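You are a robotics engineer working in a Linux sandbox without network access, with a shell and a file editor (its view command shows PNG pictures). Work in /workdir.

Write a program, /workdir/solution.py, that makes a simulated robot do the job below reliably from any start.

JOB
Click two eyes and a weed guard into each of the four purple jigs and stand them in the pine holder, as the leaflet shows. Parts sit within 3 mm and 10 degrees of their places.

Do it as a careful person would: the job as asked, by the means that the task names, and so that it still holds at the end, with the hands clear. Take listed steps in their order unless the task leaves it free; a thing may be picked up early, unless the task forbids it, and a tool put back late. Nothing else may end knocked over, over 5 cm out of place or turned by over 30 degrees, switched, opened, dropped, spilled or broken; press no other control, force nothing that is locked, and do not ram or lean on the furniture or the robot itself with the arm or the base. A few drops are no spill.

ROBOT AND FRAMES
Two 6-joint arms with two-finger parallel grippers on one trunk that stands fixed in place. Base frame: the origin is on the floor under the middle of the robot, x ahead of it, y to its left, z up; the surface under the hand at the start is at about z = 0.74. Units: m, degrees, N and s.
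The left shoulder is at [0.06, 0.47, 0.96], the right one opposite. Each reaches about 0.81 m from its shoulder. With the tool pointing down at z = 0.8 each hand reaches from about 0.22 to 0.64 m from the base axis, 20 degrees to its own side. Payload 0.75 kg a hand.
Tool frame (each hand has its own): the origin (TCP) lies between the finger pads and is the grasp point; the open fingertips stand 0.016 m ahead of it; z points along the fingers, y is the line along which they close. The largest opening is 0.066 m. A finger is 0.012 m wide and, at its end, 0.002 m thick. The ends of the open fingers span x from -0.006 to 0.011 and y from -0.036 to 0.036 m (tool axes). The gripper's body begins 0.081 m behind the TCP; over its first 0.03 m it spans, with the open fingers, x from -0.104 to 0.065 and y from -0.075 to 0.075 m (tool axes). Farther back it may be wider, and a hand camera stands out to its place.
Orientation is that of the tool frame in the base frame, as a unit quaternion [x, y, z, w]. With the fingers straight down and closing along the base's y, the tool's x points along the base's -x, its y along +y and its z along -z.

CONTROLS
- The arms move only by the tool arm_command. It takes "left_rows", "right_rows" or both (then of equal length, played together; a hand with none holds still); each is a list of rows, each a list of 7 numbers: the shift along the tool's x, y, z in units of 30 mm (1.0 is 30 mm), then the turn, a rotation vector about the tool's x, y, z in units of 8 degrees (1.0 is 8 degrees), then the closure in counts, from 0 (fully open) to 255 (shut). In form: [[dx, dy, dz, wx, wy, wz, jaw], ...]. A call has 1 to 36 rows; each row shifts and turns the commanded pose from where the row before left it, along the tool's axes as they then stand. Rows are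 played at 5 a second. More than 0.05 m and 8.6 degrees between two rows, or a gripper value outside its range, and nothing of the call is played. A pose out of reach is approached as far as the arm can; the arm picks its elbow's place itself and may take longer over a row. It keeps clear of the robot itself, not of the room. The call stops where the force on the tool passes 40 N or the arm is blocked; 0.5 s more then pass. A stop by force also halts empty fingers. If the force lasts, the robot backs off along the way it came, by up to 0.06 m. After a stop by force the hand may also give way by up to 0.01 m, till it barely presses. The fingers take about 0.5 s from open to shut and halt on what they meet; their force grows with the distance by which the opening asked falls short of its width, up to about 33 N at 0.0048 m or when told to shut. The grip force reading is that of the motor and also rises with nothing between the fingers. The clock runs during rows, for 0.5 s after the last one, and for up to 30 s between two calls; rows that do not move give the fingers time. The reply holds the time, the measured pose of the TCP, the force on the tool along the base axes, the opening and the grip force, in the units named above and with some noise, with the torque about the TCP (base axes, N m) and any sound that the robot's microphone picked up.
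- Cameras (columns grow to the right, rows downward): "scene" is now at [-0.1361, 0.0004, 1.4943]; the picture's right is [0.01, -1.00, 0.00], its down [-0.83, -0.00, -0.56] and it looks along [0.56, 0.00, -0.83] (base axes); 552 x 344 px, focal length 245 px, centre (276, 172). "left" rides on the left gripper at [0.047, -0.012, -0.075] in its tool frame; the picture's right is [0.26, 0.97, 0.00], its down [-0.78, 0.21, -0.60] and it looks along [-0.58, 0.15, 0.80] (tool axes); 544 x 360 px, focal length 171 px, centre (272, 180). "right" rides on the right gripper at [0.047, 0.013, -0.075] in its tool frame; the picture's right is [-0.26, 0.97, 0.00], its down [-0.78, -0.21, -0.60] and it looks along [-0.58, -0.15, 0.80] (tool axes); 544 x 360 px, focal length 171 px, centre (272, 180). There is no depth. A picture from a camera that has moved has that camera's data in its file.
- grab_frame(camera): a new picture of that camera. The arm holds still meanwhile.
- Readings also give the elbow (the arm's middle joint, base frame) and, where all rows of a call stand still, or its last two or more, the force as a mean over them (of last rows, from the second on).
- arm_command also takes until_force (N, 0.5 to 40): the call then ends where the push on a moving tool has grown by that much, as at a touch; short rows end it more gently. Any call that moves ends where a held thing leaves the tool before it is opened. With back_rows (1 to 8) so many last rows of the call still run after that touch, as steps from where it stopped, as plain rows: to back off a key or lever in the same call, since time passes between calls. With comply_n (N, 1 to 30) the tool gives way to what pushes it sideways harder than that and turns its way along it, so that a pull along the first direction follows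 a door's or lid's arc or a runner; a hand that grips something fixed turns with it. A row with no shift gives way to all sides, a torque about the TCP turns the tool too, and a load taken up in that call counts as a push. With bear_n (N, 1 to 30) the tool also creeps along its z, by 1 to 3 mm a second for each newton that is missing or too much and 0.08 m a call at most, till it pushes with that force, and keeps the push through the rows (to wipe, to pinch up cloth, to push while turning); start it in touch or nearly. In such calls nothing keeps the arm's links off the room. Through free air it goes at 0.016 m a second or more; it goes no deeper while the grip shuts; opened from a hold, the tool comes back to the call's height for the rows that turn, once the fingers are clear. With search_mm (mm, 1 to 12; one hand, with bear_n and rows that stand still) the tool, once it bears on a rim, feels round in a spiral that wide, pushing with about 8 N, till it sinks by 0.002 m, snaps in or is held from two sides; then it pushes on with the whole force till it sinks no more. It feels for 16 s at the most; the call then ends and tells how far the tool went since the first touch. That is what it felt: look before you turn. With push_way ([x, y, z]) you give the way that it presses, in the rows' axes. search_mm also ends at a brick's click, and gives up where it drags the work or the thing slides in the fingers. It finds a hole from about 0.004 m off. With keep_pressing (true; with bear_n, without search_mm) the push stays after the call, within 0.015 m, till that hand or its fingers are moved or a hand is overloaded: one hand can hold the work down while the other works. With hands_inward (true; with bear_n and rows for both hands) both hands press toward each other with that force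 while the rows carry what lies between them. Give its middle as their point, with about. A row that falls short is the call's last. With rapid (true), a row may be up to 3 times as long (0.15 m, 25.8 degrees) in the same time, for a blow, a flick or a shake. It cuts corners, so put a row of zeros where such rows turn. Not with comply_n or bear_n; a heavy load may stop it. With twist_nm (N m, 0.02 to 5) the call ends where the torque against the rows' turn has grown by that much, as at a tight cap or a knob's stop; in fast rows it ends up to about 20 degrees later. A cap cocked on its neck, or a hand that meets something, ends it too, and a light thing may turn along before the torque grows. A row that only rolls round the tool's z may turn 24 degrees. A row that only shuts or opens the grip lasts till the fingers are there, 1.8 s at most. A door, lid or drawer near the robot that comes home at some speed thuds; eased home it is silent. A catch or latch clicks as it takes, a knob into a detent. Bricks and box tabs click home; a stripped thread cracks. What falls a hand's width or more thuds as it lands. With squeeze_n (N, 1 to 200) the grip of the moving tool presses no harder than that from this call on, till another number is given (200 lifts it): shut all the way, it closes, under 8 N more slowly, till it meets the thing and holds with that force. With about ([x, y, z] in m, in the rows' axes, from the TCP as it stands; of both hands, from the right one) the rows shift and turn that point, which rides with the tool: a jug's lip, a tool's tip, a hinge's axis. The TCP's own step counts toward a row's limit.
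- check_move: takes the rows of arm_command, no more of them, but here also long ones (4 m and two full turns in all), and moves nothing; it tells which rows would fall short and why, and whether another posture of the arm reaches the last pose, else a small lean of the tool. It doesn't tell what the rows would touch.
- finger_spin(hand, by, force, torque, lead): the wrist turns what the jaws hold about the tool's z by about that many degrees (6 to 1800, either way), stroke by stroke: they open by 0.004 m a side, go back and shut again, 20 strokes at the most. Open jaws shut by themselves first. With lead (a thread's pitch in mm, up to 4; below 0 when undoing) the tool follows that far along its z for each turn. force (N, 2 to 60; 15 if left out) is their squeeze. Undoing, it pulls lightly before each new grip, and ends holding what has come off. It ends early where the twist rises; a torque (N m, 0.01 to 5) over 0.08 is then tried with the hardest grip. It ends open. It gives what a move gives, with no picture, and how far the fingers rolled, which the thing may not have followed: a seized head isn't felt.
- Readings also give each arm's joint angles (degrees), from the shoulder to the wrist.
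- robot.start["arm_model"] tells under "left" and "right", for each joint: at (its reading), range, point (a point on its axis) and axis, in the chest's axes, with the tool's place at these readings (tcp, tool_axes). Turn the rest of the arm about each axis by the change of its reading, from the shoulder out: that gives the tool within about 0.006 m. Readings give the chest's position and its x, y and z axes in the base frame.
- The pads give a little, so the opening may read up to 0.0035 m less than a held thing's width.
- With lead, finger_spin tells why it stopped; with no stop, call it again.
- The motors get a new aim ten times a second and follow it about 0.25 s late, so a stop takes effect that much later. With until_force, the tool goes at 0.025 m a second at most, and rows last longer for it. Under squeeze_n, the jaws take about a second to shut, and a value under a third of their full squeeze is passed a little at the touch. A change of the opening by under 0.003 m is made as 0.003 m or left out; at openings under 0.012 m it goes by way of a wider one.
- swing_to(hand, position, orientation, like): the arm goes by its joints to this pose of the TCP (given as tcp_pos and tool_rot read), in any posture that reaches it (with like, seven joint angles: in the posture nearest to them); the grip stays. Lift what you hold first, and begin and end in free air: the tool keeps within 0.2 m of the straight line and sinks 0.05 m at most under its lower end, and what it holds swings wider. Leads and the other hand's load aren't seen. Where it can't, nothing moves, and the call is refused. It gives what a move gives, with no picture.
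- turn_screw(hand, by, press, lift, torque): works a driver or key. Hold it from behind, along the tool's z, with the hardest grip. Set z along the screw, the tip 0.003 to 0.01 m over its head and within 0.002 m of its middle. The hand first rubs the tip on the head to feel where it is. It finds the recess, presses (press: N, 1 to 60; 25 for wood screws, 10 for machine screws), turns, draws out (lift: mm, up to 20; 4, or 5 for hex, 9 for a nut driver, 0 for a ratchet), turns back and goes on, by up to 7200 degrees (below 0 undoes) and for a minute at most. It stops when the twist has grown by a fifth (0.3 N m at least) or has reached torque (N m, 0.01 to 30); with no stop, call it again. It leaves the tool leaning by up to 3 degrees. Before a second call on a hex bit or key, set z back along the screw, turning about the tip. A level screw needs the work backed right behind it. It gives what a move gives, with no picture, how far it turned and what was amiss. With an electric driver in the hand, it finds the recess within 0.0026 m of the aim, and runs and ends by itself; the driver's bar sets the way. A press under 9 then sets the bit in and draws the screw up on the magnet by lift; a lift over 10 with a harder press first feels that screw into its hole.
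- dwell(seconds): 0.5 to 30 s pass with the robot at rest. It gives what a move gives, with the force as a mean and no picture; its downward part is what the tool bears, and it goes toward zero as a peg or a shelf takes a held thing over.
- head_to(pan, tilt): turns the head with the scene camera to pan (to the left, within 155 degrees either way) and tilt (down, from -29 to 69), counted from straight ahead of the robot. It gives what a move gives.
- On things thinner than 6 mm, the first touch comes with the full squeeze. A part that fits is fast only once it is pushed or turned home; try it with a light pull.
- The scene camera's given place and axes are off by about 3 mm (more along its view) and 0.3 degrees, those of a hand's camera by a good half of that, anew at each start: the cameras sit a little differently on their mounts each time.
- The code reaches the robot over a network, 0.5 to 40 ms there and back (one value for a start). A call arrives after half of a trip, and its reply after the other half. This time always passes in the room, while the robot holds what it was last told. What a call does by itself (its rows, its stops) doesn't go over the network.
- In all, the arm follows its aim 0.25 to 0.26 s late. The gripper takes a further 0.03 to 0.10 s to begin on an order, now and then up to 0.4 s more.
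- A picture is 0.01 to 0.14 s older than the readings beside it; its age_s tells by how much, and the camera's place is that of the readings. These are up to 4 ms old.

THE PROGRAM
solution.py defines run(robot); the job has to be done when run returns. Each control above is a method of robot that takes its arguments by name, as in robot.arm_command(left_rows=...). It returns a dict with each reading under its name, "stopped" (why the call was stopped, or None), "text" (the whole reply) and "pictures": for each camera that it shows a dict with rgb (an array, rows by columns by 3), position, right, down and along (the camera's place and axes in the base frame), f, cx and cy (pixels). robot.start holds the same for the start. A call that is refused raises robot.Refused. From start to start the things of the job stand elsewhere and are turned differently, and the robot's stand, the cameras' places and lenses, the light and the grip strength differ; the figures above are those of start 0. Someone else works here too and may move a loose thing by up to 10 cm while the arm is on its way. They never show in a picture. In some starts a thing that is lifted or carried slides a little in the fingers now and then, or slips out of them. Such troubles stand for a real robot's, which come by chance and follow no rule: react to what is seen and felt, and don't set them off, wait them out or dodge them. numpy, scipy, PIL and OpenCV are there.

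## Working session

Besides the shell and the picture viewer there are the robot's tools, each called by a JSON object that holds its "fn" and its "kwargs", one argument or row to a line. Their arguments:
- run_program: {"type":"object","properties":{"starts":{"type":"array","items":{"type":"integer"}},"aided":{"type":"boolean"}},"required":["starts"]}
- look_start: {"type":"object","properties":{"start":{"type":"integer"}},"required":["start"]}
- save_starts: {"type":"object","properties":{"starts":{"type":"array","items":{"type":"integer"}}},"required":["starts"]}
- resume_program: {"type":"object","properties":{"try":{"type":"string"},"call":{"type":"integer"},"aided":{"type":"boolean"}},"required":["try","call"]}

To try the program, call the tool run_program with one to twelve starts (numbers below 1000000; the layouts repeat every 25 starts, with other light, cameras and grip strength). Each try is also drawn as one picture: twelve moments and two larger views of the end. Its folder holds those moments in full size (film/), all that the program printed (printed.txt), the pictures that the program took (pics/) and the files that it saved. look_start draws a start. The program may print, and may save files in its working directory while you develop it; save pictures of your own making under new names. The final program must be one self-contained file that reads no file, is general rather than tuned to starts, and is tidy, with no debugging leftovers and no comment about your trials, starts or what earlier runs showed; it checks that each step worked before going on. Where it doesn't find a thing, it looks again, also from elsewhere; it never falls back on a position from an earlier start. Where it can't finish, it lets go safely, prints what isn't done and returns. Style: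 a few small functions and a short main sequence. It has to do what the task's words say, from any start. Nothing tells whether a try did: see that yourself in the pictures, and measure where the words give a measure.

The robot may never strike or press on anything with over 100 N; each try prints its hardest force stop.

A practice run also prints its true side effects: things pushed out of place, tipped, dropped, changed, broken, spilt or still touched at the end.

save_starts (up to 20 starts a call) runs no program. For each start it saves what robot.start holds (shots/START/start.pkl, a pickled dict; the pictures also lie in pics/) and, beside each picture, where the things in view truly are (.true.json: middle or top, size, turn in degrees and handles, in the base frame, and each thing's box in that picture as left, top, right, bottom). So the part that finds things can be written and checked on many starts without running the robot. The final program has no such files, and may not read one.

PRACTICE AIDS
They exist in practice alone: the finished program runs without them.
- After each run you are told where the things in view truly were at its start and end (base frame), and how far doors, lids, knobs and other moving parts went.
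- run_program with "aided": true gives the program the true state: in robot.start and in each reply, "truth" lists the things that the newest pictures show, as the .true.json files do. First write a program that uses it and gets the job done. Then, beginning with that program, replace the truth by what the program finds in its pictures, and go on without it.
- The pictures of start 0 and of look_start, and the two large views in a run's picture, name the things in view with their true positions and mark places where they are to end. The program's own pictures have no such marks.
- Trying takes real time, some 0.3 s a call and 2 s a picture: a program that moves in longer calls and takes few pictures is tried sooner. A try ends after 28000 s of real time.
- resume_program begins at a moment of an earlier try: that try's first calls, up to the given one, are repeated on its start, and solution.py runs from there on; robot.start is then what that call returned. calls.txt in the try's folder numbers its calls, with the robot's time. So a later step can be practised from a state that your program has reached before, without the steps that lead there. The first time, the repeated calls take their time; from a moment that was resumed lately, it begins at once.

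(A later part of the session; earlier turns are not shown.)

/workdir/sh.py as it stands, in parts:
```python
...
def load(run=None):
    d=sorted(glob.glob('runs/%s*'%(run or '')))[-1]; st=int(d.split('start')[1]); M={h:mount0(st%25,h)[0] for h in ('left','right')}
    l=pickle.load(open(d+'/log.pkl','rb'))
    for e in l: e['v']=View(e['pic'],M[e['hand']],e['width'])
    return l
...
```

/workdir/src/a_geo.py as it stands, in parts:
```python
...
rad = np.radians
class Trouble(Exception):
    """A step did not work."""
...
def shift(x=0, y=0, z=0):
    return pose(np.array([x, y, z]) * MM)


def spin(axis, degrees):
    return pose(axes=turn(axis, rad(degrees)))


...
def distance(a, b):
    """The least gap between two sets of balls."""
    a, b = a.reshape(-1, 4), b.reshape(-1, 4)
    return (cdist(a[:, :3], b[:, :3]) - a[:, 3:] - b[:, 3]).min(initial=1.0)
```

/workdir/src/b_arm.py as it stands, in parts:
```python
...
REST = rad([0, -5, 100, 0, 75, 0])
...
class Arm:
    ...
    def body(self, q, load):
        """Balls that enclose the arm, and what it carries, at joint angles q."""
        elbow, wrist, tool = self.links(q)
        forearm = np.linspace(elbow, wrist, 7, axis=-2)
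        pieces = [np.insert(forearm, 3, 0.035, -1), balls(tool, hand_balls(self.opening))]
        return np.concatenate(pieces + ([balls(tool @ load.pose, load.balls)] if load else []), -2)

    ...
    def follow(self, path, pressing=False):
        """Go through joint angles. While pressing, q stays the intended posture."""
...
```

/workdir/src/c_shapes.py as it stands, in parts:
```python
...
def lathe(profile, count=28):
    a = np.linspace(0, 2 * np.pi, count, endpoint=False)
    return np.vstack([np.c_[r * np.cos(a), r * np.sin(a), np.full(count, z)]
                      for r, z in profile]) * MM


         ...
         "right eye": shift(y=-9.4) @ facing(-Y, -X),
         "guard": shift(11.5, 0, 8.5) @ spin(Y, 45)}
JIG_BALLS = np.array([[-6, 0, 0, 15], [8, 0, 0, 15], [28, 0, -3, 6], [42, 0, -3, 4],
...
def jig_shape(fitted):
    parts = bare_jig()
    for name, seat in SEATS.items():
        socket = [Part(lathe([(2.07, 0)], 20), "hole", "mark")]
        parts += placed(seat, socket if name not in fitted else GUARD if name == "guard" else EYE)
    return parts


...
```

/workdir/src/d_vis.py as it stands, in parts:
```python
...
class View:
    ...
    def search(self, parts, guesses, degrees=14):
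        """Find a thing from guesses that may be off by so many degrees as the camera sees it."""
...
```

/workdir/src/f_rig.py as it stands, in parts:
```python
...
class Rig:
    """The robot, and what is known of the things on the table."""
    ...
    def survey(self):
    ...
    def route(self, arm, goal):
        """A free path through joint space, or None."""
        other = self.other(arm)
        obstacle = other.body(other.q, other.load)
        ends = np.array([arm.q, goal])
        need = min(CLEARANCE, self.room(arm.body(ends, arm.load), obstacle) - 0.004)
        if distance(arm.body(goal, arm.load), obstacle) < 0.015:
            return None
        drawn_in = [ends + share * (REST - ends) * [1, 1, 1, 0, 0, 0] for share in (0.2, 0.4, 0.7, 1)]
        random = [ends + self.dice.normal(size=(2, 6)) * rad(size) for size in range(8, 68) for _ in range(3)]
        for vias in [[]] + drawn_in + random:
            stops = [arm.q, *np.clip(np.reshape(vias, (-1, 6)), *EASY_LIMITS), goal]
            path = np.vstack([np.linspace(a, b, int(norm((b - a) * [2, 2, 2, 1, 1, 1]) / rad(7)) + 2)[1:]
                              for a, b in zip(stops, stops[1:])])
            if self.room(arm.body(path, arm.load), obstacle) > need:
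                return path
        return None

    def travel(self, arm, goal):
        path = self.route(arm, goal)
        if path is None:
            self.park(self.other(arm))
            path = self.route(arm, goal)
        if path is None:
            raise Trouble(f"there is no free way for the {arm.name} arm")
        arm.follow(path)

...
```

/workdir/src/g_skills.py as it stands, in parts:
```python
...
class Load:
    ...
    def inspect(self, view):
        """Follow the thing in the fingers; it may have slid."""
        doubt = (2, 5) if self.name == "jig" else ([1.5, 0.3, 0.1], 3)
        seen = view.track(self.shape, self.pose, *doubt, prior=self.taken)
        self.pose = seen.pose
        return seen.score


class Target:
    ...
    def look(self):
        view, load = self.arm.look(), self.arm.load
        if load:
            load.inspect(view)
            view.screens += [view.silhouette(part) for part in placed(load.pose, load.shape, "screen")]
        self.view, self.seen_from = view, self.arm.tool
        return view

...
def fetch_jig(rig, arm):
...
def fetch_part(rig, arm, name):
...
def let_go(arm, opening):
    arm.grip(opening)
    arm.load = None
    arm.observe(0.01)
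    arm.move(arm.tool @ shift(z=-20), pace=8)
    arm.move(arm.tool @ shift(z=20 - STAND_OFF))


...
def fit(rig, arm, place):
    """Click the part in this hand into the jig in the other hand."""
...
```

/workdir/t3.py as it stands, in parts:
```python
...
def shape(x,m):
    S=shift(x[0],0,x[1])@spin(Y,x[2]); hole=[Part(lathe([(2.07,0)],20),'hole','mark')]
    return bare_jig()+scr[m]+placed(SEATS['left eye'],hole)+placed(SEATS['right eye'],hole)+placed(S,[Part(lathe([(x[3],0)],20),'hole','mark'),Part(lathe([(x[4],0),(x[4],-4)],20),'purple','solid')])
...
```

```bash
cd /workdir; cat src/g_skills.py e1.py tail.py mk.py
```

```text
# ---------------------------------------------------------------- grips

Grip = namedtuple("Grip", "pose opening width")
STAND_OFF = 70


def grasp(point, way, camera_side, depth):
    """The tool pose that points along way and has point between its pads, depth past the TCP."""
    return pose(np.multiply(point, MM)) @ facing(way, camera_side) @ shift(-PAD_X, 0, -depth)


def head_grip(side, lean=0):
    """By the top and bottom of the head, from one cheek, which leaves the other cheek free."""
    return Grip(spin(X, lean) @ grasp([-1.5, 0, 0], -side * Y, -X, 9.5), 38, 22.3)


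def guard_grip(way):
    """Across a guard, with its root on the camera's side."""
    return grasp([0, 0, 18], way, -Z, 10)


NECK_GRIP = Grip(grasp([26.5, 0, -2.9], turn(Y, rad(-12)) @ Z, -X, 10), 24, 6)


class Load:
    """A thing in a hand, with its pose in the tool's frame."""

    def __init__(self, name, in_hand):
        self.name, self.fitted = name, set()
        self.pose = self.taken = in_hand

    @property
    def shape(self):
        return {"eye": EYE, "guard": GUARD}.get(self.name) or jig_shape(self.fitted)

    @property
    def balls(self):
        if self.name == "jig":
            return DONE_BALLS if "guard" in self.fitted else JIG_BALLS
        return GUARD_BALLS if self.name == "guard" else np.array([[0, 0, 0, 7]])

    def inspect(self, view):
        """Follow the thing in the fingers; it may have slid."""
        doubt = (2, 5) if self.name == "jig" else ([1.5, 0.3, 0.1], 3)
        seen = view.track(self.shape, self.pose, *doubt, prior=self.taken)
        self.pose = seen.pose
        return seen.score


class Target:
    """A thing that one hand watches and moves toward; its pose is as that arm reckons."""

    def __init__(self, arm, shape, guesses):
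        self.arm, self.shape = arm, shape
        self.find(guesses)

    def look(self):
        view, load = self.arm.look(), self.arm.load
        if load:
            load.inspect(view)
            view.screens += [view.silhouette(part) for part in placed(load.pose, load.shape, "screen")]
        self.view, self.seen_from = view, self.arm.tool
        return view

    def find(self, guesses):
        view = self.look()
        seen = view.search(self.shape, [inv(self.arm.tool) @ guess for guess in guesses])
        if seen.score < 0.45:
            raise Trouble("the thing is not where it was expected")
        self.pose = self.arm.tool @ seen.pose

    def update(self):
        mm, degrees = off(self.seen_from, self.arm.tool)
        seen = self.look().track(self.shape, inv(self.arm.tool) @ self.pose,
                                 0.8 + 0.08 * mm + 0.1 * degrees, 1 + 0.1 * degrees)
        if seen.score < 0.4:
            return self.find([self.pose])
        self.pose = self.arm.tool @ seen.pose

    def align(self, goal, within=3.0, tries=6):
        """Bring the hand to a pose in the thing's frame; or its load, if it has one."""
        for _ in range(tries):
            self.arm.settle(self.tool_for(goal), max(within, 0.8), 2)
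            self.update()
            mm, degrees = off(self.arm.tool, self.tool_for(goal))
            if mm < within and degrees < 1.5 + within:
                break
        if mm > 2.5 * within:
            raise Trouble("the hand does not get to its mark")

    def tool_for(self, goal):
        return self.pose @ goal @ (inv(self.arm.load.pose) if self.arm.load else pose())


def nearby(T, camera):
    """Guesses around a pose: nearer to the camera and farther, and turned as it sees them."""
    way = unit(T[:3, 3] - camera[:3, 3])
    return [step(T, np.r_[way * mm * MM, way * rad(degrees)]) for mm in (0, -14, 14) for degrees in (0, -7, 7)]


def cheapest(costs, check):
    """The index of the lowest finite cost that passes the check."""
    for index in np.argsort(costs)[:400]:
        if np.isfinite(costs[index]) and check(index):
            return index
    raise Trouble("no posture reaches there")


# ---------------------------------------------------------------- picking up

def go_over(rig, arm, things, grip_poses, costs=0.0):
    """Travel to a stand-off for the handiest of several grips; returns its index."""
    tools = things @ grip_poses
    near, far = arm.joints(tools), arm.joints(tools @ shift(z=-STAND_OFF))
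    best = cheapest(costs + strain(near) + strain(far), lambda i: True)
    rig.travel(arm, far[best])
    return best


def close_on(target, grip, name):
    """Close in on a thing along the fingers and grip it."""
    arm = target.arm
    for back in (40, 14):
        target.align(grip.pose @ shift(z=-back), back / 7)
    target.align(grip.pose, 0.8)
    in_hand = inv(arm.tool) @ target.pose
    arm.grip(0)
    arm.observe(0.005)
    if abs(arm.opening - grip.width) > 2:
        arm.grip(grip.opening)
        arm.move(arm.tool @ shift(z=-STAND_OFF))
        raise Trouble(f"the grip on the {name} failed")
    centred = shift(y=-(in_hand @ grip.pose @ shift(PAD_X, 0, 10))[1, 3] / MM) @ in_hand
    return Load(name, centred)


def lift(arm, load, height):
    arm.load = load
    arm.move(shift(z=12) @ arm.tool, pace=4)
    arm.move(shift(z=height - 12) @ arm.tool)
    load.inspect(arm.look())


def outward_axes(arm, place):
    """The upright pose at a place whose x axis points back toward the arm's shoulder."""
    return pose(place) @ facing(Z, arm.shoulder - place)


def fetch_jig(rig, arm):
    place = min(rig.lying, key=lambda p: p[0])
    rig.lying = [p for p in rig.lying if p is not place]
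    arm.grip(38)
    views = np.array([spin(Y, lean) @ grasp([0, 0, 0], -Z, X, 35) for lean in (0, 10, 20, 30)])
    go_over(rig, arm, outward_axes(arm, place), views, np.arange(4) * 0.1)
    lying = [pose([*place[:2], 0.7645]) @ spin(Z, yaw) @ spin(X, -90) for yaw in range(0, 360, 15)]
    target = Target(arm, jig_shape(()), lying)
    grips = [head_grip(-1, lean) for lean in (0, -5, 5, -10, 10)]
    grip = grips[go_over(rig, arm, target.pose, np.array([g.pose for g in grips]), np.array([0, .3, .3, .8, .8]))]
    target.find(nearby(target.pose, arm.tool @ arm.mount))
    lift(arm, close_on(target, grip, "jig"), 70)


def fetch_part(rig, arm, name):
    stock = rig.guards if name == "guard" else rig.eyes
    key = min(stock)
    if name == "guard":
        yaws = np.array([-30, -15, 0, 15, 30, 45, -45]) + 180
        grip = Grip(guard_grip(turn(Y, rad(30)) @ -Z), 20, 4.5)
        costs = np.abs(yaws - 180) / 200
    else:
        yaws, costs = np.array([180, 0]), np.array([0, 1])
        grip = Grip(grasp([0, 0, 0], -Z, X, FINGERTIP + 0.5), 24, 11.5)
    arm.grip(grip.opening)
    spots = stock[key] @ spin(Z, yaws)
    spot = spots[go_over(rig, arm, rig.board @ spots, grip.pose, costs)]
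    shape = placed(inv(spot), board_shape(rig.eyes.values(), rig.guards.values()))
    target = Target(arm, shape, nearby(rig.board @ spot, arm.tool @ arm.mount))
    load = close_on(target, grip, name)
    del stock[key]
    lift(arm, load, 60)


# ---------------------------------------------------------------- work with both hands

def meet(rig, worker, goal):
    """Present the held jig so that the other hand can come to goal, a tool pose on the jig."""
    holder, count = rig.other(worker), 30000
    jig = holder.load
    middle = np.array([rig.holder[0, 3], 0, 0.88])
    places = middle + rig.dice.uniform([-0.08, -0.12, 0], [0.06, 0.12, 0.14], (count, 3))
    poses = pose(places, Rotation.from_quat(rig.dice.normal(size=(count, 4))).as_matrix())
    tools = {holder: poses @ inv(jig.pose), worker: poses @ goal}
    near = {arm: arm.joints(T) for arm, T in tools.items()}
    far = {arm: arm.joints(T @ shift(z=-STAND_OFF)) for arm, T in tools.items()}
    looks_up = (tools[worker] @ worker.mount)[:, 2, 2]
    costs = (sum(strain(near[arm]) + strain(far[arm]) + 0.05 * norm(near[arm] - arm.q, axis=1) for arm in tools)
             + 3 * np.maximum(looks_up + 0.5, 0) + 3 * norm(places - middle, axis=1))

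    def free(i):
        return all(rig.room(arm.body(np.array([near[arm][i], far[arm][i]]), arm.load)) > 0.03 for arm in tools)

    best = cheapest(costs, free)
    rig.travel(holder, near[holder][best])
    jig.inspect(holder.look())
    rig.travel(worker, far[worker][best])
    shape = jig.shape + placed(inv(jig.pose), fingers(holder.opening), "screen")
    return Target(worker, shape, nearby(holder.tool @ jig.pose, worker.tool @ worker.mount))


def let_go(arm, opening):
    arm.grip(opening)
    arm.load = None
    arm.observe(0.01)
    arm.move(arm.tool @ shift(z=-20), pace=8)
    arm.move(arm.tool @ shift(z=20 - STAND_OFF))


def take_over(rig, taker, grip):
    """The other hand passes the jig to this one."""
    giver = rig.other(taker)
    taker.grip(grip.opening)
    load = close_on(meet(rig, taker, grip.pose), grip, "jig")
    load.fitted, taker.load = giver.load.fitted, load
    let_go(giver, giver.opening + 17)
    taker.observe(0.01)
    load.inspect(taker.look())


def push(rig, arm, seat, height):
    """Push a part along its stem from this height over its seat; True once it has clicked."""
    holder = rig.other(arm)
    start = arm.tool
    way = -(start @ arm.load.pose)[:3, 2]

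    def apart():
        return (holder.measured @ holder.load.pose @ seat - arm.measured @ arm.load.pose)[:3, 3] @ way / MM

    first, rig.heard = apart(), ""
    for depth in height + np.r_[-3:13:3, 16:60:4]:
        arm.move(pose(way * depth * MM) @ start, pace=2, pressing=True)
        left = height + apart() - first
        force = norm(rig.readings[arm.name + "_ft_force"])
        note("push", depth, left, force, rig.heard)
        if "snap" in rig.heard or force > 34 or (depth > height + 2 and left > 3.5):
            break
    clicked = "snap" in rig.heard
    arm.move(pose(way * (height - left + 1 if clicked else -2) * MM) @ start, pace=4, pressing=clicked)
    holder.observe(0.02)
    return clicked


def fit(rig, arm, place):
    """Click the part in this hand into the jig in the other hand."""
    jig, seat = rig.other(arm).load, SEATS[place]
    if place == "guard":
        seat = seat @ spin(Z, -90 * np.sign(inv(jig.pose)[1, 3]))
    target = meet(rig, arm, seat @ inv(arm.load.pose))
    for height in (40, 20):
        target.align(seat @ shift(z=height), height / 10)
    for x, y in ((0, 0), (1.3, 0), (-1.3, 0), (0, 0), (2.6, 0), (-2.6, 0), (0, 1.5), (0, -1.5)):
        target.align(seat @ shift(x, y, STEM + 3), 0.7)
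        height = (inv(target.pose @ seat) @ arm.tool @ arm.load.pose)[2, 3] / MM
        if push(rig, arm, seat, height):
            jig.fitted.add(place)
            return
    raise Trouble(f"the {place} does not click in")


def run(robot):
    rig=Rig(robot); L,R=rig.arms
    rig.survey()
    fetch_jig(rig,L)
    R.grip(66)
    for way,side in (((-.7,0,-.7),X),((-.5,0,-.85),X),((-.85,0,-.5),Z),((-.6,-.4,-.6),Z),((-.2,-.5,-.85),X),((-.5,-.8,-.5),X),((0,-1,-.1),Z),((-.3,-1,-.3),Y)):
        # camera ray along `way`
        G=pose(np.array([11.5,0,8.5])*MM)@facing(np.array(way),side)@spin(Y,22)@shift(-6,0,-22)
        try:
            t=meet(rig,R,G); t.shape=[p for p in t.shape if p.tint!='hole']
            for b in (35,10,0):
                R.move(t.pose@G@shift(z=-b)); t.update()
            R.move(R.tool@shift(z=-60))
        except Trouble as e: print(way,e)

# ======== development logging ========
import pickle as _pk, traceback as _tb
np.set_printoptions(linewidth=220,suppress=True,precision=1)
_LOG=[]; _CL={}; _ST=dict(n=0,depth=0,last=None,tag='',rig=None)
def note(*a): _LOG.append(dict(kind='note',n=_ST['n'],tag=_ST['tag'],text=' '.join('%.2f'%x if isinstance(x,float) else str(x) for x in a)))
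def _pack(parts):
    out=[]
    for p in parts:
        k=hash(p.cloud.round(5).tobytes()); _CL.setdefault(k,p.cloud.astype(np.float32)); out.append((k,p.tint,p.role))
    return out
def _call(self,control,**kw):
    r=_call0(self,control,**kw); _ST['n']+=1; _ST['rig']=self
    e=dict(kind='call',n=_ST['n'],control=control,tag=_ST['tag'],r={k:v for k,v in r.items() if k not in('pictures','text')},extra=[x for x in r['text'].splitlines() if not x.startswith(('left','right','chest','time','head '))])
    if control=='grab_frame': _ST['last']=(_ST['n'],kw['camera']); e['pic']={k:v for k,v in r['pictures'][kw['camera']].items() if k!='rgb'}
    _LOG.append(e); return r
_call0=Rig.call; Rig.call=_call
def _wrapv(name):
    f=getattr(View,name)
    def g(self,parts,T,*a,**k):
        _ST['depth']+=1
        try: s=f(self,parts,T,*a,**k)
        finally: _ST['depth']-=1
        if not _ST['depth']:
            rig=_ST['rig']; h=_ST['last'][1]
            _LOG.append(dict(kind=name,n=_ST['last'][0],hand=h,tag=_ST['tag'],mount=self.mount,screens=[(None,x[1].astype(np.float32),x[2],x[3]) for x in self.screens],parts=_pack(parts),T0=T,T=s.pose,score=s.score,args=a,kw=k,tool=getattr(rig,h).tool if h!='scene' else None,fn=_tb.extract_stack(limit=2)[0].name))
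        return s
    setattr(View,name,g)
_wrapv('track'); _wrapv('search')
def _wrapf(name):
    f=globals()[name]
    def g(*a,**k):
        old=_ST['tag']; _ST['tag']=name+':'+','.join(x if isinstance(x,str) else x.name for x in a if isinstance(x,(str,Arm))); n0=_ST['n']; note('begin')
        try: return f(*a,**k)
        except Exception as e: note('EXC',repr(e)); print('EXC in',_ST['tag'],_ST['n'],repr(e)[:150]); raise
        finally: _ST['tag']=old
    globals()[name]=g
for _n in ('fetch_jig','fetch_part','take_over','fit','stand'):
    if _n in globals(): _wrapf(_n)
_run0=run
def run(robot):
    try: _run0(robot)
    except Exception: print(_tb.format_exc()[-700:])
    finally: _pk.dump((_LOG,_CL),open('log.pkl','wb')); print('calls',_ST['n'])
import glob,sys
s=''.join(open(f).read() for f in sorted(glob.glob('/workdir/src/[a-y]_*.py')))
main=open(sys.argv[1] if len(sys.argv)>1 and sys.argv[1]!='final' else '/workdir/src/z_main.py').read()
if 'final' in sys.argv:
    import re
    s=re.sub(r'^ *note\(.*\n','',s+main,flags=re.M)
else: s+=main+open('/workdir/tail.py').read()
compile(s,'solution.py','exec'); open('/workdir/solution.py','w').write(s); print(len(s.splitlines()),'lines')
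```

```bash
cd /workdir; cat dev.py lg.py fake.py lay2.py; cat t3.py; ls runs shots old start0/pics
```

```text
import glob,pickle,sys,json,time
for _f in sorted(glob.glob('/workdir/src/[a-y]_*.py')): exec(compile(open(_f).read(),_f,'exec'))
np.set_printoptions(linewidth=220,suppress=True,precision=2)
def fmt(T): return '%s %s'%((T[:3,3]*1e3).round(1),np.degrees(Rotation.from_matrix(T[:3,:3]).as_rotvec()).round(1))
def shot(s): return pickle.load(open(f'/workdir/shots/{s}/start.pkl','rb'))
def rpose(r,h): return pose(r[h+'_tcp_pos'],Rotation.from_quat(r[h+'_tool_rot']).as_matrix())
def draw(rgb,sets=(),crop=None,scale=3,gamma=.7):
    im=np.clip(255*(np.clip(rgb,0,255)/255.)**gamma,0,255).astype(np.uint8)
    x0,y0,x1,y1=crop or (0,0,im.shape[1],im.shape[0])
    im=cv2.resize(im[y0:y1,x0:x1],None,fx=scale,fy=scale,interpolation=cv2.INTER_CUBIC)
    for uv,c in zip(sets,[(0,255,0),(255,0,0),(0,200,255),(255,255,0),(255,0,255),(255,255,255)]*5):
        for u in np.reshape(uv,(-1,2)):
            if np.abs(u).max()<3000: cv2.circle(im,tuple(np.round(((u-[x0,y0]+.5)*scale-.5)*16).astype(int).tolist()),13,c,-1,cv2.LINE_AA,4)
    return im
def overlay(v,items,crop=None,scale=3,text='',rgb=None):
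    g=[];b=[]
    for parts,T in items:
        e=v.edges(parts,T); o,s=v.measure(e,2); ok=(np.abs(o)<.9)&(s>8); g.append(e.pixels[ok]); b.append(e.pixels[~ok])
    im=draw(v.rgb if rgb is None else rgb,[np.vstack(g),np.vstack(b)] if g else [],crop,scale)
    cv2.putText(im,text,(3,14),0,.45,(255,255,0),1); return im
def around(v,T,w=140,h=140):
    c=v.pixels(T[:3,3]); x0=int(np.clip(c[0]-w/2,0,544-w)); y0=int(np.clip(c[1]-h/2,0,360-h)); return x0,y0,x0+w,y0+h
def sheet(ims,cols=2,out='/workdir/pics/a.png'):
    ims=list(ims)
    while len(ims)%cols: ims.append(np.zeros_like(ims[0]))
    cv2.imwrite(out,np.vstack([np.hstack(ims[i:i+cols]) for i in range(0,len(ims),cols)])[...,::-1])
from dev import *
import os
class Log:
    def __init__(s,run=''):
        s.dir=sorted(glob.glob('/workdir/runs/*%s*'%run if 'start' in run else '/workdir/runs/%s*'%run))[-1] if not os.path.isdir(run) else run
        s.log,s.cl=pickle.load(open(s.dir+'/log.pkl','rb'))
        s.calls={e['n']:e for e in s.log if e['kind']=='call'}
        s.looks=[e for e in s.log if e['kind'] in('track','search')]
        fs=[f for f in sorted(glob.glob(s.dir+'/pics/*.png'),key=lambda f:int(os.path.basename(f).split('_')[0]))]
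        g=[e for e in s.calls.values() if e['control']=='grab_frame']
        s.files=dict(zip([e['n'] for e in g],fs[-len(g):])) if g else {}
    def rgb(s,n): return cv2.imread(s.files[n])[...,::-1]
    def parts(s,e): return [Part(s.cl[k].astype(float),t,r) for k,t,r in e['parts']]
    def view(s,e):
        v=View(dict(s.calls[e['n']]['pic'],rgb=s.rgb(e['n'])),e['mount']); v.screens=e['screens']; return v
    def ov(s,e,w=140,h=140,scale=2.5,full=False):
        v=s.view(e); return overlay(v,[(s.parts(e),e['T'])],None if full else around(v,e['T'],w,h),scale,'%d %s %.2f'%(e['n'],e['tag'][:16],e['score']),s.rgb(e['n']))
    def show(s,a=0,b=1e9,only=None):
        for e in s.log:
            if not a<=e['n']<=b: continue
            if e['kind']=='note': print(e['n'],e['tag'],e['text'])
            elif e['kind']=='call':
                if e['extra'] not in ([],['taken']): print(e['n'],e['extra'])
            elif only is None or e['fn'] in only:
                d=gap(e['T0'] if e['kind']=='track' else e['T0'][0],e['T']); print(e['n'],' ',e['hand'][0],e['fn'][:4],'%.2f'%e['score'],(d[:3]*1e3).round(1),np.degrees(d[3:]).round().astype(int),(e['T'][:3,3]*1e3).round(1))
np.set_printoptions(linewidth=220,suppress=True,precision=1)
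# planner dry run without vision
from dev import *
from lay2 import LAY
class Robot:
    def __init__(s,k): s.start=shot(k)
    def swing_to(s,**k): return dict(text='',stopped=None)
    def arm_command(s,**k): s.rows=getattr(s,'rows',0)+len(list(k.values())[0]); return dict(text='',stopped=None)
    def grab_frame(s,camera): return dict(text='',pictures=s.start['pictures'])
Arm.observe=lambda s,l=0:None
rig=Rig(Robot(0)); L,R=rig.arms
print(fmt(gap(L.tool,L.measured)[None]*np.ones((4,1))) if 0 else off(L.tool,L.measured))
rig.survey(); print(rig.robot.rows,fmt(L.tool))
import json,glob,numpy as np
np.set_printoptions(linewidth=200,suppress=True,precision=2)
LAY=[]
for s in range(25):
    T=[]
    for f in glob.glob(f'/workdir/shots/{s}/pics/*.true.json'):
        for x in json.load(open(f))['things']:
            if not any(x['name']==y['name'] and x['centre']==y['centre'] for y in T): T.append(x)
    g=lambda n:[x for x in T if n in x['name']]
    h=g('holder')[0]; a=np.radians(h['yaw']); R=np.array([[np.cos(a),-np.sin(a)],[np.sin(a),np.cos(a)]])
    P=np.array([[x,-27.2] for x in (-105,-35,35,105)])*1e-3@R.T+h['centre'][:2]
    d=lambda X,y:np.linalg.norm(np.array(X if len(X) else [[.06,y]])[:,:2]-[.06,y],axis=1)
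    J=[np.array(j['centre'][:2])-.034*np.array([np.cos(np.radians(j['yaw'])),np.sin(np.radians(j['yaw']))]) for j in g('musky')]
    LAY.append(dict(holder=h,P=P,jigs=g('musky'),eyes=g('stem'),guards=g('weed'),all=T))
    if __name__=='__main__': print(s,'yaw %4.0f'%h['yaw'],'L',d(P,.47),'R',d(P,-.47),'eye %d %.2f'%(len(g('stem')),d([e['centre'] for e in g('stem')],-.47).max()),'guard %.2f'%d([e['centre'] for e in g('weed')],-.47).max(),'jig %.2f %.2f'%(d(J,.47).min(),d(J,.47).max()),[x['centre'][:2] for x in g('leaf')])
from bun import *
np.set_printoptions(precision=2)
l=Log('024'); E=[e for e in l.looks if e['n'] in (37,40,49,52,62,64,79,81,90,92,101,103,112,114) and e['fn']!='inspect']
V=[l.view(e) for e in E]; scr=[[p for p in l.parts(e) if p.role=='screen'] for e in E]
def shape(x,m):
    S=shift(x[0],0,x[1])@spin(Y,x[2]); hole=[Part(lathe([(2.07,0)],20),'hole','mark')]
    return bare_jig()+scr[m]+placed(SEATS['left eye'],hole)+placed(SEATS['right eye'],hole)+placed(S,[Part(lathe([(x[3],0)],20),'hole','mark'),Part(lathe([(x[4],0),(x[4],-4)],20),'purple','solid')])
x,sd,Ts=bundle(V,shape,[11.5,9.5,40,2.6,3.6],[e['T'] for e in E],[2,2,10,1,1],(4,4,3,3,3,2,2,2,2,2))
print(x,sd)
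sheet([overlay(v,[(shape(x,m),T)],around(v,T@shift(10,0,5),70,70),4.8,'',l.rgb(e['n'])) for m,(v,T,e) in enumerate(zip(V,Ts,E))],5)
old:
an1.py
an2.py
b1.py
b2.py
exp1.py
exp2.py
exp3.py
exp4.py
f1.py
f2.py
f3.py
fric.pkl
h1.py
j1.py
j2.py
j3.py
jig1.pkl
jig2.pkl
k2.py
kin.py
lay.py
s1.py
st.py
t1.pkl

runs:
002_start1
004_start0
005_start0
006_start0
007_start0
008_start0
009_start0
009_start10
009_start6
010_start0
011_start0
012_start0
013_start0
014_start0
015_start0
016_start0
017_start0
018_start0
019_start0
020_start0
021_start0
022_start0
023_start0
024_start2

shots:
0
1
10
11
12
13
14
15
16
17
18
19
2
20
21
22
23
24
3
4
5
6
7
8
9

start0/pics:
000_left.json
000_left.png
000_right.json
000_right.png
000_scene.json
000_scene.png
```

View /workdir/start0/pics/000_scene.png

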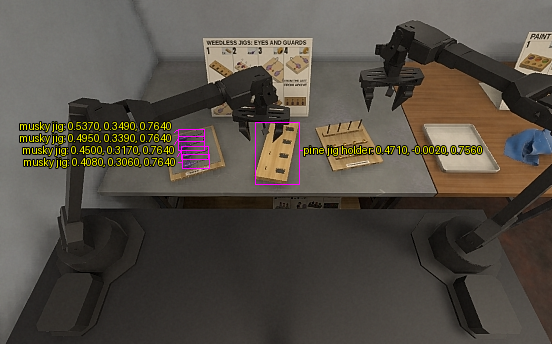

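```bash
cd /workdir; ls pics | head -50; python lay2.py; python - <<'E'
import json,glob
for f in sorted(glob.glob('/workdir/shots/0/pics/*.true.json')):
    d=json.load(open(f)); print(f,[k for k in d]); 
    for t in d['things'][:30]: print('  ',{k:v for k,v in t.items() if k!='box'})
    break
E
```

```text
a.png
b.png
sc.png
0 yaw  -11 L [0.57 0.62 0.67 0.73] R [0.55 0.58 0.62 0.66] eye 8 0.49 guard 0.55 jig 0.36 0.47 []
1 yaw -119 L [0.57 0.58 0.6  0.63] R [0.75 0.68 0.61 0.54] eye 8 0.45 guard 0.51 jig 0.35 0.48 []
2 yaw -179 L [0.56 0.5  0.45 0.4 ] R [0.8  0.76 0.73 0.7 ] eye 8 0.50 guard 0.55 jig 0.29 0.39 []
3 yaw   42 L [0.64 0.63 0.63 0.64] R [0.55 0.62 0.69 0.76] eye 7 0.46 guard 0.54 jig 0.36 0.49 []
4 yaw   51 L [0.58 0.57 0.57 0.57] R [0.59 0.66 0.73 0.8 ] eye 8 0.54 guard 0.59 jig 0.37 0.50 []
5 yaw -169 L [0.71 0.66 0.61 0.56] R [0.86 0.8  0.75 0.69] eye 0 0.00 guard 0.00 jig 0.47 0.59 []
6 yaw   77 L [0.77 0.73 0.71 0.68] R [0.69 0.74 0.8  0.86] eye 8 0.52 guard 0.59 jig 0.43 0.56 []
7 yaw -167 L [0.71 0.67 0.63 0.6 ] R [0.75 0.69 0.63 0.58] eye 8 0.51 guard 0.58 jig 0.40 0.54 []
8 yaw   78 L [0.67 0.64 0.61 0.59] R [0.67 0.73 0.8  0.86] eye 8 0.51 guard 0.57 jig 0.32 0.46 []
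9 yaw   12 L [0.58 0.61 0.65 0.7 ] R [0.61 0.66 0.72 0.78] eye 8 0.55 guard 0.61 jig 0.42 0.56 []
10 yaw  126 L [0.76 0.69 0.62 0.56] R [0.69 0.69 0.7  0.72] eye 8 0.50 guard 0.57 jig 0.45 0.59 []
11 yaw   81 L [0.74 0.7  0.67 0.64] R [0.67 0.72 0.78 0.84] eye 4 0.48 guard 0.58 jig 0.42 0.55 []
12 yaw   34 L [0.6  0.61 0.62 0.64] R [0.55 0.62 0.69 0.75] eye 8 0.45 guard 0.52 jig 0.37 0.50 []
13 yaw  150 L [0.74 0.67 0.6  0.53] R [0.73 0.71 0.69 0.68] eye 4 0.45 guard 0.56 jig 0.42 0.55 []
14 yaw  -83 L [0.54 0.59 0.64 0.7 ] R [0.78 0.73 0.68 0.64] eye 7 0.50 guard 0.57 jig 0.40 0.54 []
15 yaw  -99 L [0.61 0.64 0.68 0.72] R [0.79 0.74 0.68 0.62] eye 6 0.49 guard 0.57 jig 0.43 0.57 []
16 yaw  -58 L [0.41 0.48 0.55 0.62] R [0.66 0.62 0.59 0.56] eye 8 0.42 guard 0.48 jig 0.27 0.40 []
17 yaw  163 L [0.72 0.66 0.6  0.55] R [0.68 0.65 0.62 0.59] eye 8 0.45 guard 0.52 jig 0.37 0.50 []
18 yaw -159 L [0.67 0.63 0.6  0.58] R [0.79 0.72 0.66 0.6 ] eye 4 0.51 guard 0.59 jig 0.43 0.57 []
19 yaw   23 L [0.52 0.53 0.56 0.59] R [0.58 0.64 0.7  0.76] eye 8 0.50 guard 0.54 jig 0.28 0.42 []
20 yaw  171 L [0.64 0.57 0.51 0.45] R [0.82 0.78 0.75 0.73] eye 7 0.51 guard 0.57 jig 0.33 0.46 []
21 yaw  -23 L [0.54 0.61 0.67 0.74] R [0.65 0.67 0.69 0.72] eye 8 0.58 guard 0.64 jig 0.44 0.58 []
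22 yaw  -18 L [0.57 0.63 0.69 0.75] R [0.62 0.65 0.68 0.71] eye 7 0.53 guard 0.60 jig 0.46 0.59 []
23 yaw   76 L [0.7  0.66 0.62 0.6 ] R [0.6  0.66 0.72 0.78] eye 4 0.48 guard 0.60 jig 0.43 0.57 []
24 yaw -151 L [0.65 0.62 0.59 0.58] R [0.81 0.75 0.68 0.62] eye 3 0.45 guard 0.59 jig 0.38 0.51 []
/workdir/shots/0/pics/000_left.true.json ['time_s', 'things']
   {'name': 'pine jig holder', 'centre': [0.471, -0.002, 0.756], 'size': [0.29, 0.115, 0.032], 'yaw': -11.0, 'tilt': 0, 'foot_top_z': [0.74, 0.772]}
   {'name': 'musky jig', 'centre': [0.408, 0.306, 0.764], 'size': [0.104, 0.019, 0.038], 'yaw': -68.0, 'tilt': 90, 'foot_top_z': [0.755, 0.774]}
   {'name': 'musky jig', 'centre': [0.45, 0.317, 0.764], 'size': [0.104, 0.019, 0.038], 'yaw': -73.0, 'tilt': 90, 'foot_top_z': [0.755, 0.774]}
   {'name': 'musky jig', 'centre': [0.495, 0.339, 0.764], 'size': [0.104, 0.019, 0.038], 'yaw': -66.0, 'tilt': 90, 'foot_top_z': [0.755, 0.774]}
   {'name': 'musky jig', 'centre': [0.537, 0.349, 0.764], 'size': [0.104, 0.019, 0.038], 'yaw': -71.0, 'tilt': 90, 'foot_top_z': [0.755, 0.774]}
   {'name': 'stem eye', 'centre': [0.425, -0.233, 0.763], 'size': [0.013, 0.013, 0.011], 'yaw': -78.0, 'tilt': 0, 'foot_top_z': [0.758, 0.769]}
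   {'name': 'stem eye', 'centre': [0.479, -0.221, 0.763], 'size': [0.013, 0.013, 0.011], 'yaw': -78.0, 'tilt': 0, 'foot_top_z': [0.758, 0.769]}
   {'name': 'stem eye', 'centre': [0.434, -0.272, 0.763], 'size': [0.013, 0.013, 0.011], 'yaw': -78.0, 'tilt': 0, 'foot_top_z': [0.758, 0.769]}
   {'name': 'stem eye', 'centre': [0.488, -0.26, 0.763], 'size': [0.013, 0.013, 0.011], 'yaw': -78.0, 'tilt': 0, 'foot_top_z': [0.758, 0.769]}
   {'name': 'long weed guard', 'centre': [0.556, -0.244, 0.785], 'size': [0.007, 0.007, 0.054], 'yaw': -78.0, 'tilt': 0, 'foot_top_z': [0.758, 0.812]}
   {'name': 'stem eye', 'centre': [0.442, -0.311, 0.763], 'size': [0.013, 0.013, 0.011], 'yaw': -78.0, 'tilt': 0, 'foot_top_z': [0.758, 0.769]}
   {'name': 'stem eye', 'centre': [0.496, -0.3, 0.763], 'size': [0.013, 0.013, 0.011], 'yaw': -78.0, 'tilt': 0, 'foot_top_z': [0.758, 0.769]}
   {'name': 'long weed guard', 'centre': [0.565, -0.287, 0.785], 'size': [0.007, 0.007, 0.054], 'yaw': -78.0, 'tilt': 0, 'foot_top_z': [0.758, 0.812]}
   {'name': 'stem eye', 'centre': [0.451, -0.35, 0.763], 'size': [0.013, 0.013, 0.011], 'yaw': -78.0, 'tilt': 0, 'foot_top_z': [0.758, 0.769]}
   {'name': 'stem eye', 'centre': [0.505, -0.339, 0.763], 'size': [0.013, 0.013, 0.011], 'yaw': -78.0, 'tilt': 0, 'foot_top_z': [0.758, 0.769]}
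   {'name': 'long weed guard', 'centre': [0.574, -0.33, 0.785], 'size': [0.007, 0.007, 0.054], 'yaw': -78.0, 'tilt': 0, 'foot_top_z': [0.758, 0.812]}
```

```bash
cd /workdir; ls runs/023_start0 runs/023_start0/pics | head -30; ls runs/004_start0/pics runs/005_start0/pics runs/002_start1/pics | head -80
```

```text
runs/023_start0:
calls.txt
film
film.png
log.pkl
pics
printed.txt
solution.py

runs/023_start0/pics:
000_left.json
000_left.png
000_right.json
000_right.png
000_scene.json
000_scene.png
006_scene.json
006_scene.png
010_left.json
010_left.png
012_left.json
012_left.png
014_left.json
014_left.png
017_left.json
017_left.png
020_left.json
020_left.png
022_left.json
022_left.png
runs/002_start1/pics:
000_left.json
000_left.png
000_right.json
000_right.png
000_scene.json
000_scene.png

runs/004_start0/pics:
000_left.json
000_left.png
000_right.json
000_right.png
000_scene.json
000_scene.png
003_left.json
003_left.png
005_left.json
005_left.png
008_left.json
008_left.png
012_left.json
012_left.png
014_left.json
014_left.png
016_left.json
016_left.png
019_left.json
019_left.png
023_left.json
023_left.png
025_left.json
025_left.png
027_left.json
027_left.png
031_right.json
031_right.png
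033_right.json
033_right.png
035_right.json
035_right.png
037_scene.json
037_scene.png

runs/005_start0/pics:
000_left.json
000_left.png
000_right.json
000_right.png
000_scene.json
000_scene.png
```

```bash
cd /workdir; python - <<'E'
import cv2,glob,numpy as np
fs=sorted(glob.glob('runs/004_start0/pics/0[0-3]*_[lr]*.png'))[2:]
ims=[cv2.putText(cv2.resize(cv2.imread(f),None,fx=.6,fy=.6),f[-14:],(2,12),0,.4,(0,255,255)) for f in fs]
while len(ims)%4: ims.append(ims[0]*0)
cv2.imwrite('pics/a.png',np.vstack([np.hstack(ims[i:i+4]) for i in range(0,len(ims),4)]))
E
```

```text
(no output)
```

View /workdir/pics/a.png

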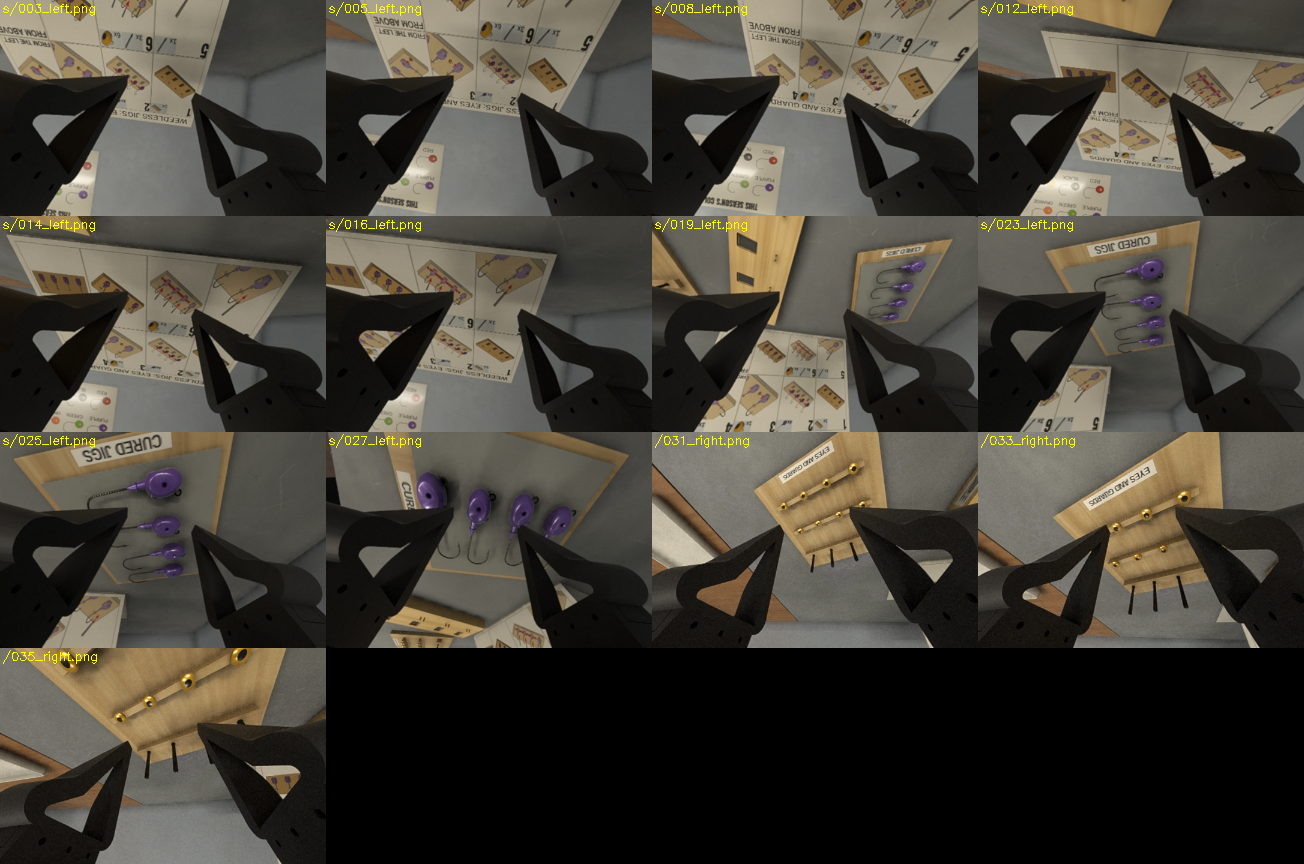

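```bash
cd /workdir; python - <<'E'
import cv2,glob,numpy as np
a=cv2.imread('runs/004_start0/pics/003_left.png')[::-1,::-1][140:,160:460]; b=cv2.imread('runs/004_start0/pics/014_left.png')[::-1,::-1][100:330,20:540]
a=cv2.resize(a,None,fx=3.4,fy=3.4,interpolation=cv2.INTER_CUBIC); b=cv2.resize(b,None,fx=2.5,fy=2.5,interpolation=cv2.INTER_CUBIC)
W=max(a.shape[1],b.shape[1]); f=lambda i:np.pad(i,((0,0),(0,W-i.shape[1]),(0,0)))
cv2.imwrite('pics/a.png',np.clip(np.vstack([f(a),f(b)])*1.4,0,255))
E
```

```text
[ WARN:0@0.088] global loadsave.cpp:1063 imwrite_ Unsupported depth image for selected encoder is fallbacked to CV_8U.
```

View /workdir/pics/a.png

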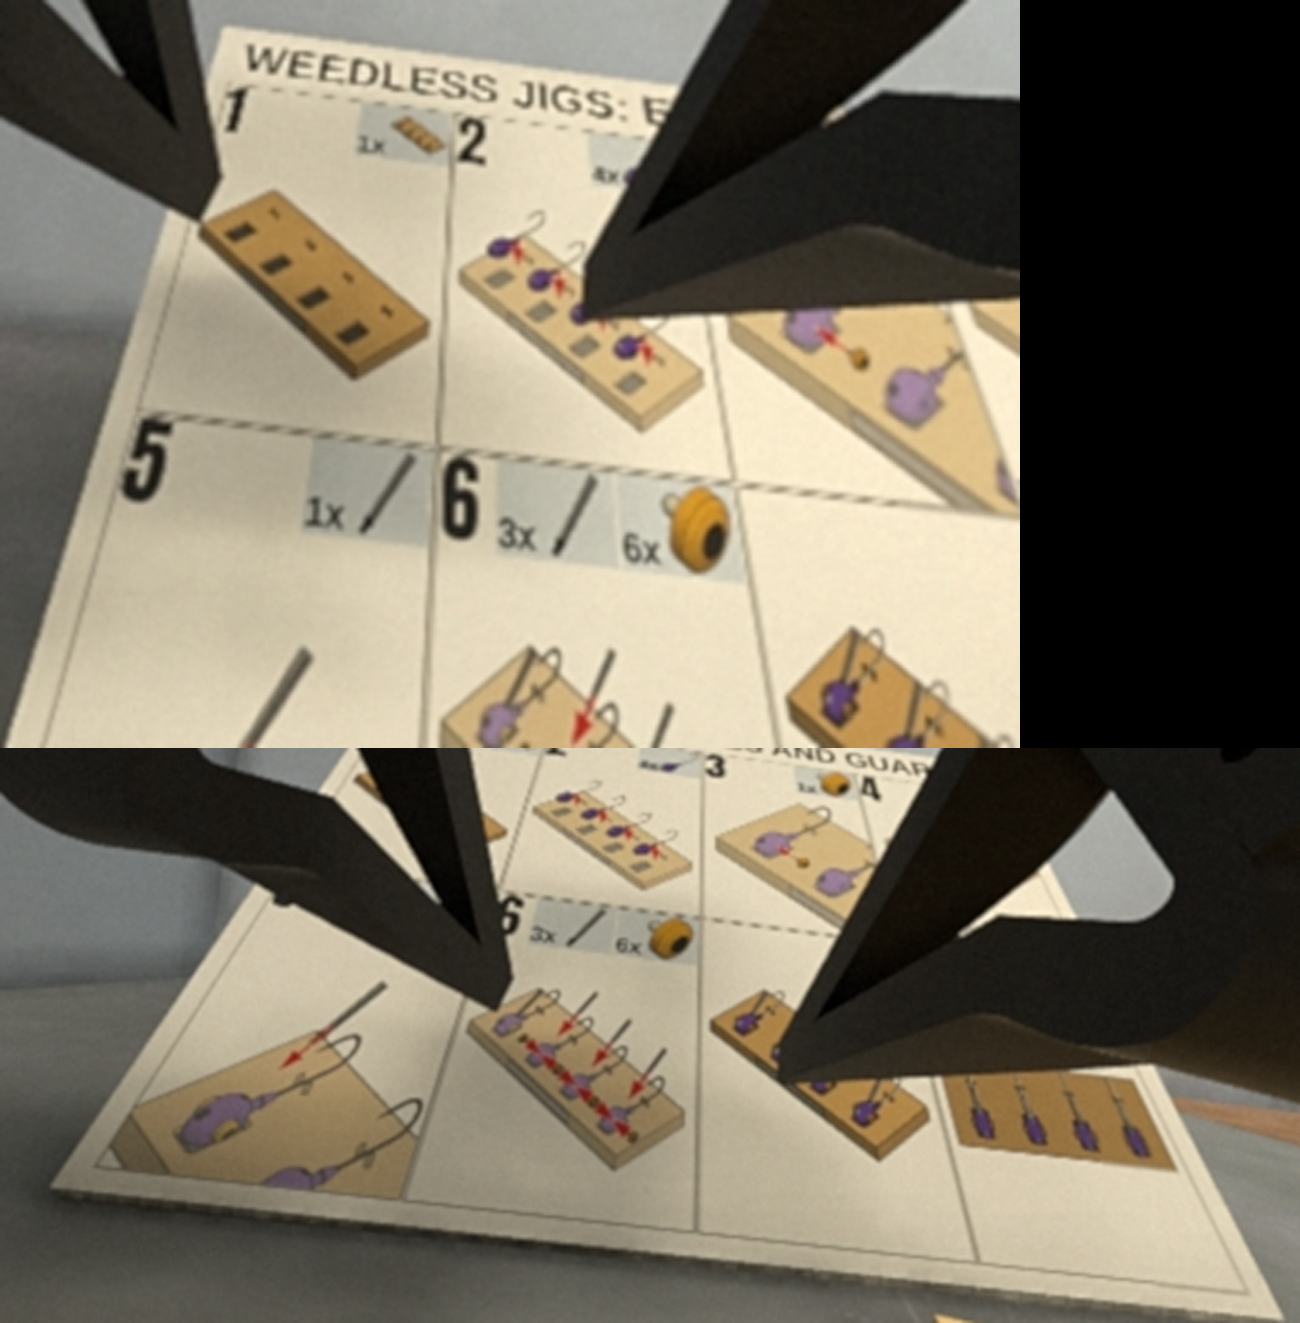

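```bash
cd /workdir; python - <<'E'
import re
def sub(f,a,b):
    s=open(f).read(); assert s.count(a)==1,(f,a,s.count(a)); open(f,'w').write(s.replace(a,b))
sub('src/c_shapes.py','shift(11.5, 0, 8.5) @ spin(Y, 45)','shift(12.5, 0, 9.1) @ spin(Y, 40)')
sub('src/c_shapes.py','lathe([(2.07, 0)], 20)','lathe([(2.6 if name == "guard" else 2.07, 0)], 20)')
sub('src/f_rig.py','''        if distance(arm.body(goal, arm.load), obstacle) < 0.015:
            return None
''','')
sub('src/f_rig.py',open('src/f_rig.py').read().split('    def travel')[1],'''(self, arm, goal, together=False):
        """Go to joint angles. The other arm makes way, unless the two are to work together."""
        other = self.other(arm)
        crowded = distance(arm.body(goal, arm.load), other.body(other.q, other.load)) < 0.03
        path = self.route(arm, goal) if together or not crowded else None
        if path is None and not together:
            self.park(other)
            path = self.route(arm, goal)
        if path is None:
            raise Trouble(f"there is no free way for the {arm.name} arm")
        arm.follow(path)

    def park(self, arm):
        if np.abs(arm.q - REST).max() > rad(3):
            self.travel(arm, REST, together=True)
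''')
sub('src/g_skills.py','rig.travel(worker, far[worker][best])','rig.travel(worker, far[worker][best], together=True)')
sub('src/g_skills.py','0.8 + 0.08 * mm + 0.1 * degrees, 1 + 0.1 * degrees)','0.8 + 0.08 * mm + 0.1 * degrees, 0.4 + 0.02 * mm + 0.1 * degrees)')
E
cat > e1.py <<'E'
def run(robot):
    rig=Rig(robot); L,R=rig.arms
    rig.survey()
    fetch_jig(rig,L)
    fetch_part(rig,R,'guard')
    fit(rig,R,'guard')
    let_go(R,20)
    R.look(); L.load.inspect(L.look())
E
python mk.py e1.py; cat > ed.py <<'E'
def sub(f,a,b):
    f='/workdir/src/'+f if not f.startswith('/') else f
    s=open(f).read(); assert s.count(a)==1,(f,a,s.count(a)); open(f,'w').write(s.replace(a,b))
def fn(f,name,new):
    """replace a top-level def/class or method by name"""
    import re
    f='/workdir/src/'+f; s=open(f).read()
    m=re.search(r'^( *)(def|class) '+name+r'\b.*?(?=\n\n+(?:(?!\1 )[ ]*[^ \n])|\Z)',s,flags=re.M|re.S); assert m,name
    s=s[:m.start()]+new.strip('\n')+(s[m.end():] or '\n\n\n'); open(f,'w').write(s)
E
```

```text
1007 lines
```

{"fn": "run_program", "kwargs": {
  "starts": [2],
  "aided": true
}}

```text
start 2: the program ran to its end; ended at 103 s after 77 calls; force stops 0; side effects: wj jig1 is still touched; wj guard1 is still touched; picture: runs/025_start2/film.png
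truly, at the start (base frame, m): pine jig holder middle [0.433, 0.147, 0.756], turned -179.0 degrees; musky jig middle [0.361, 0.357, 0.764], turned -52.0 degrees; musky jig middle [0.399, 0.379, 0.764], turned -57.0 degrees; musky jig middle [0.436, 0.412, 0.764], turned -50.0 degrees; musky jig middle [0.474, 0.434, 0.764], turned -55.0 degrees; stem eye middle [0.37, -0.121, 0.763], turned -95.0 degrees; stem eye middle [0.425, -0.126, 0.763], turned -95.0 degrees; long weed guard middle [0.495, -0.126, 0.785], turned -95.0 degrees; stem eye middle [0.366, -0.16, 0.763], turned -95.0 degrees; stem eye middle [0.421, -0.166, 0.763], turned -95.0 degrees; long weed guard middle [0.491, -0.17, 0.785], turned -95.0 degrees; stem eye middle [0.363, -0.2, 0.763], turned -95.0 degrees; stem eye middle [0.417, -0.205, 0.763], turned -95.0 degrees; long weed guard middle [0.487, -0.214, 0.785], turned -95.0 degrees; stem eye middle [0.359, -0.24, 0.763], turned -95.0 degrees; stem eye middle [0.414, -0.245, 0.763], turned -95.0 degrees
truly, at the end (base frame, m): pine jig holder middle [0.433, 0.147, 0.756], turned -179.0 degrees; musky jig middle [0.43, -0.043, 1.012], turned -169.0 degrees; musky jig middle [0.399, 0.379, 0.764], turned -57.0 degrees; musky jig middle [0.436, 0.412, 0.764], turned -50.0 degrees; musky jig middle [0.474, 0.434, 0.764], turned -55.0 degrees; long weed guard middle [0.436, -0.034, 1.035], turned 47.0 degrees; long weed guard middle [0.483, -0.257, 0.785], turned -95.0 degrees; eye and guard board middle [0.429, -0.186, 0.752], turned -95.0 degrees; jig leaflet middle [0.727, 0.024, 0.873], turned -94.0 degrees
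EXC in fit:right,guard 77 Trouble('the hand does not get to its mark')
Traceback (most recent call last):
  File "solution.py", line 1005, in run
    try: _run0(robot)
         ~~~~~^^^^^^^
  File "solution.py", line 961, in run
    fit(rig,R,'guard')
    ~~~^^^^^^^^^^^^^^^
  File "solution.py", line 997, in g
    try: return f(*a,**k)
                ~^^^^^^^^
  File "solution.py", line 948, in fit
    target.align(seat @ shift(x, y, STEM + 3), 0.7)
    ~~~~~~~~~~~~^^^^^^^^^^^^^^^^^^^^^^^^^^^^^^^^^^^
  File "solution.py", line 776, in align
    raise Trouble("the hand does not get to its mark")
<run_path>.Trouble: the hand does not get to its mark

calls 77
```

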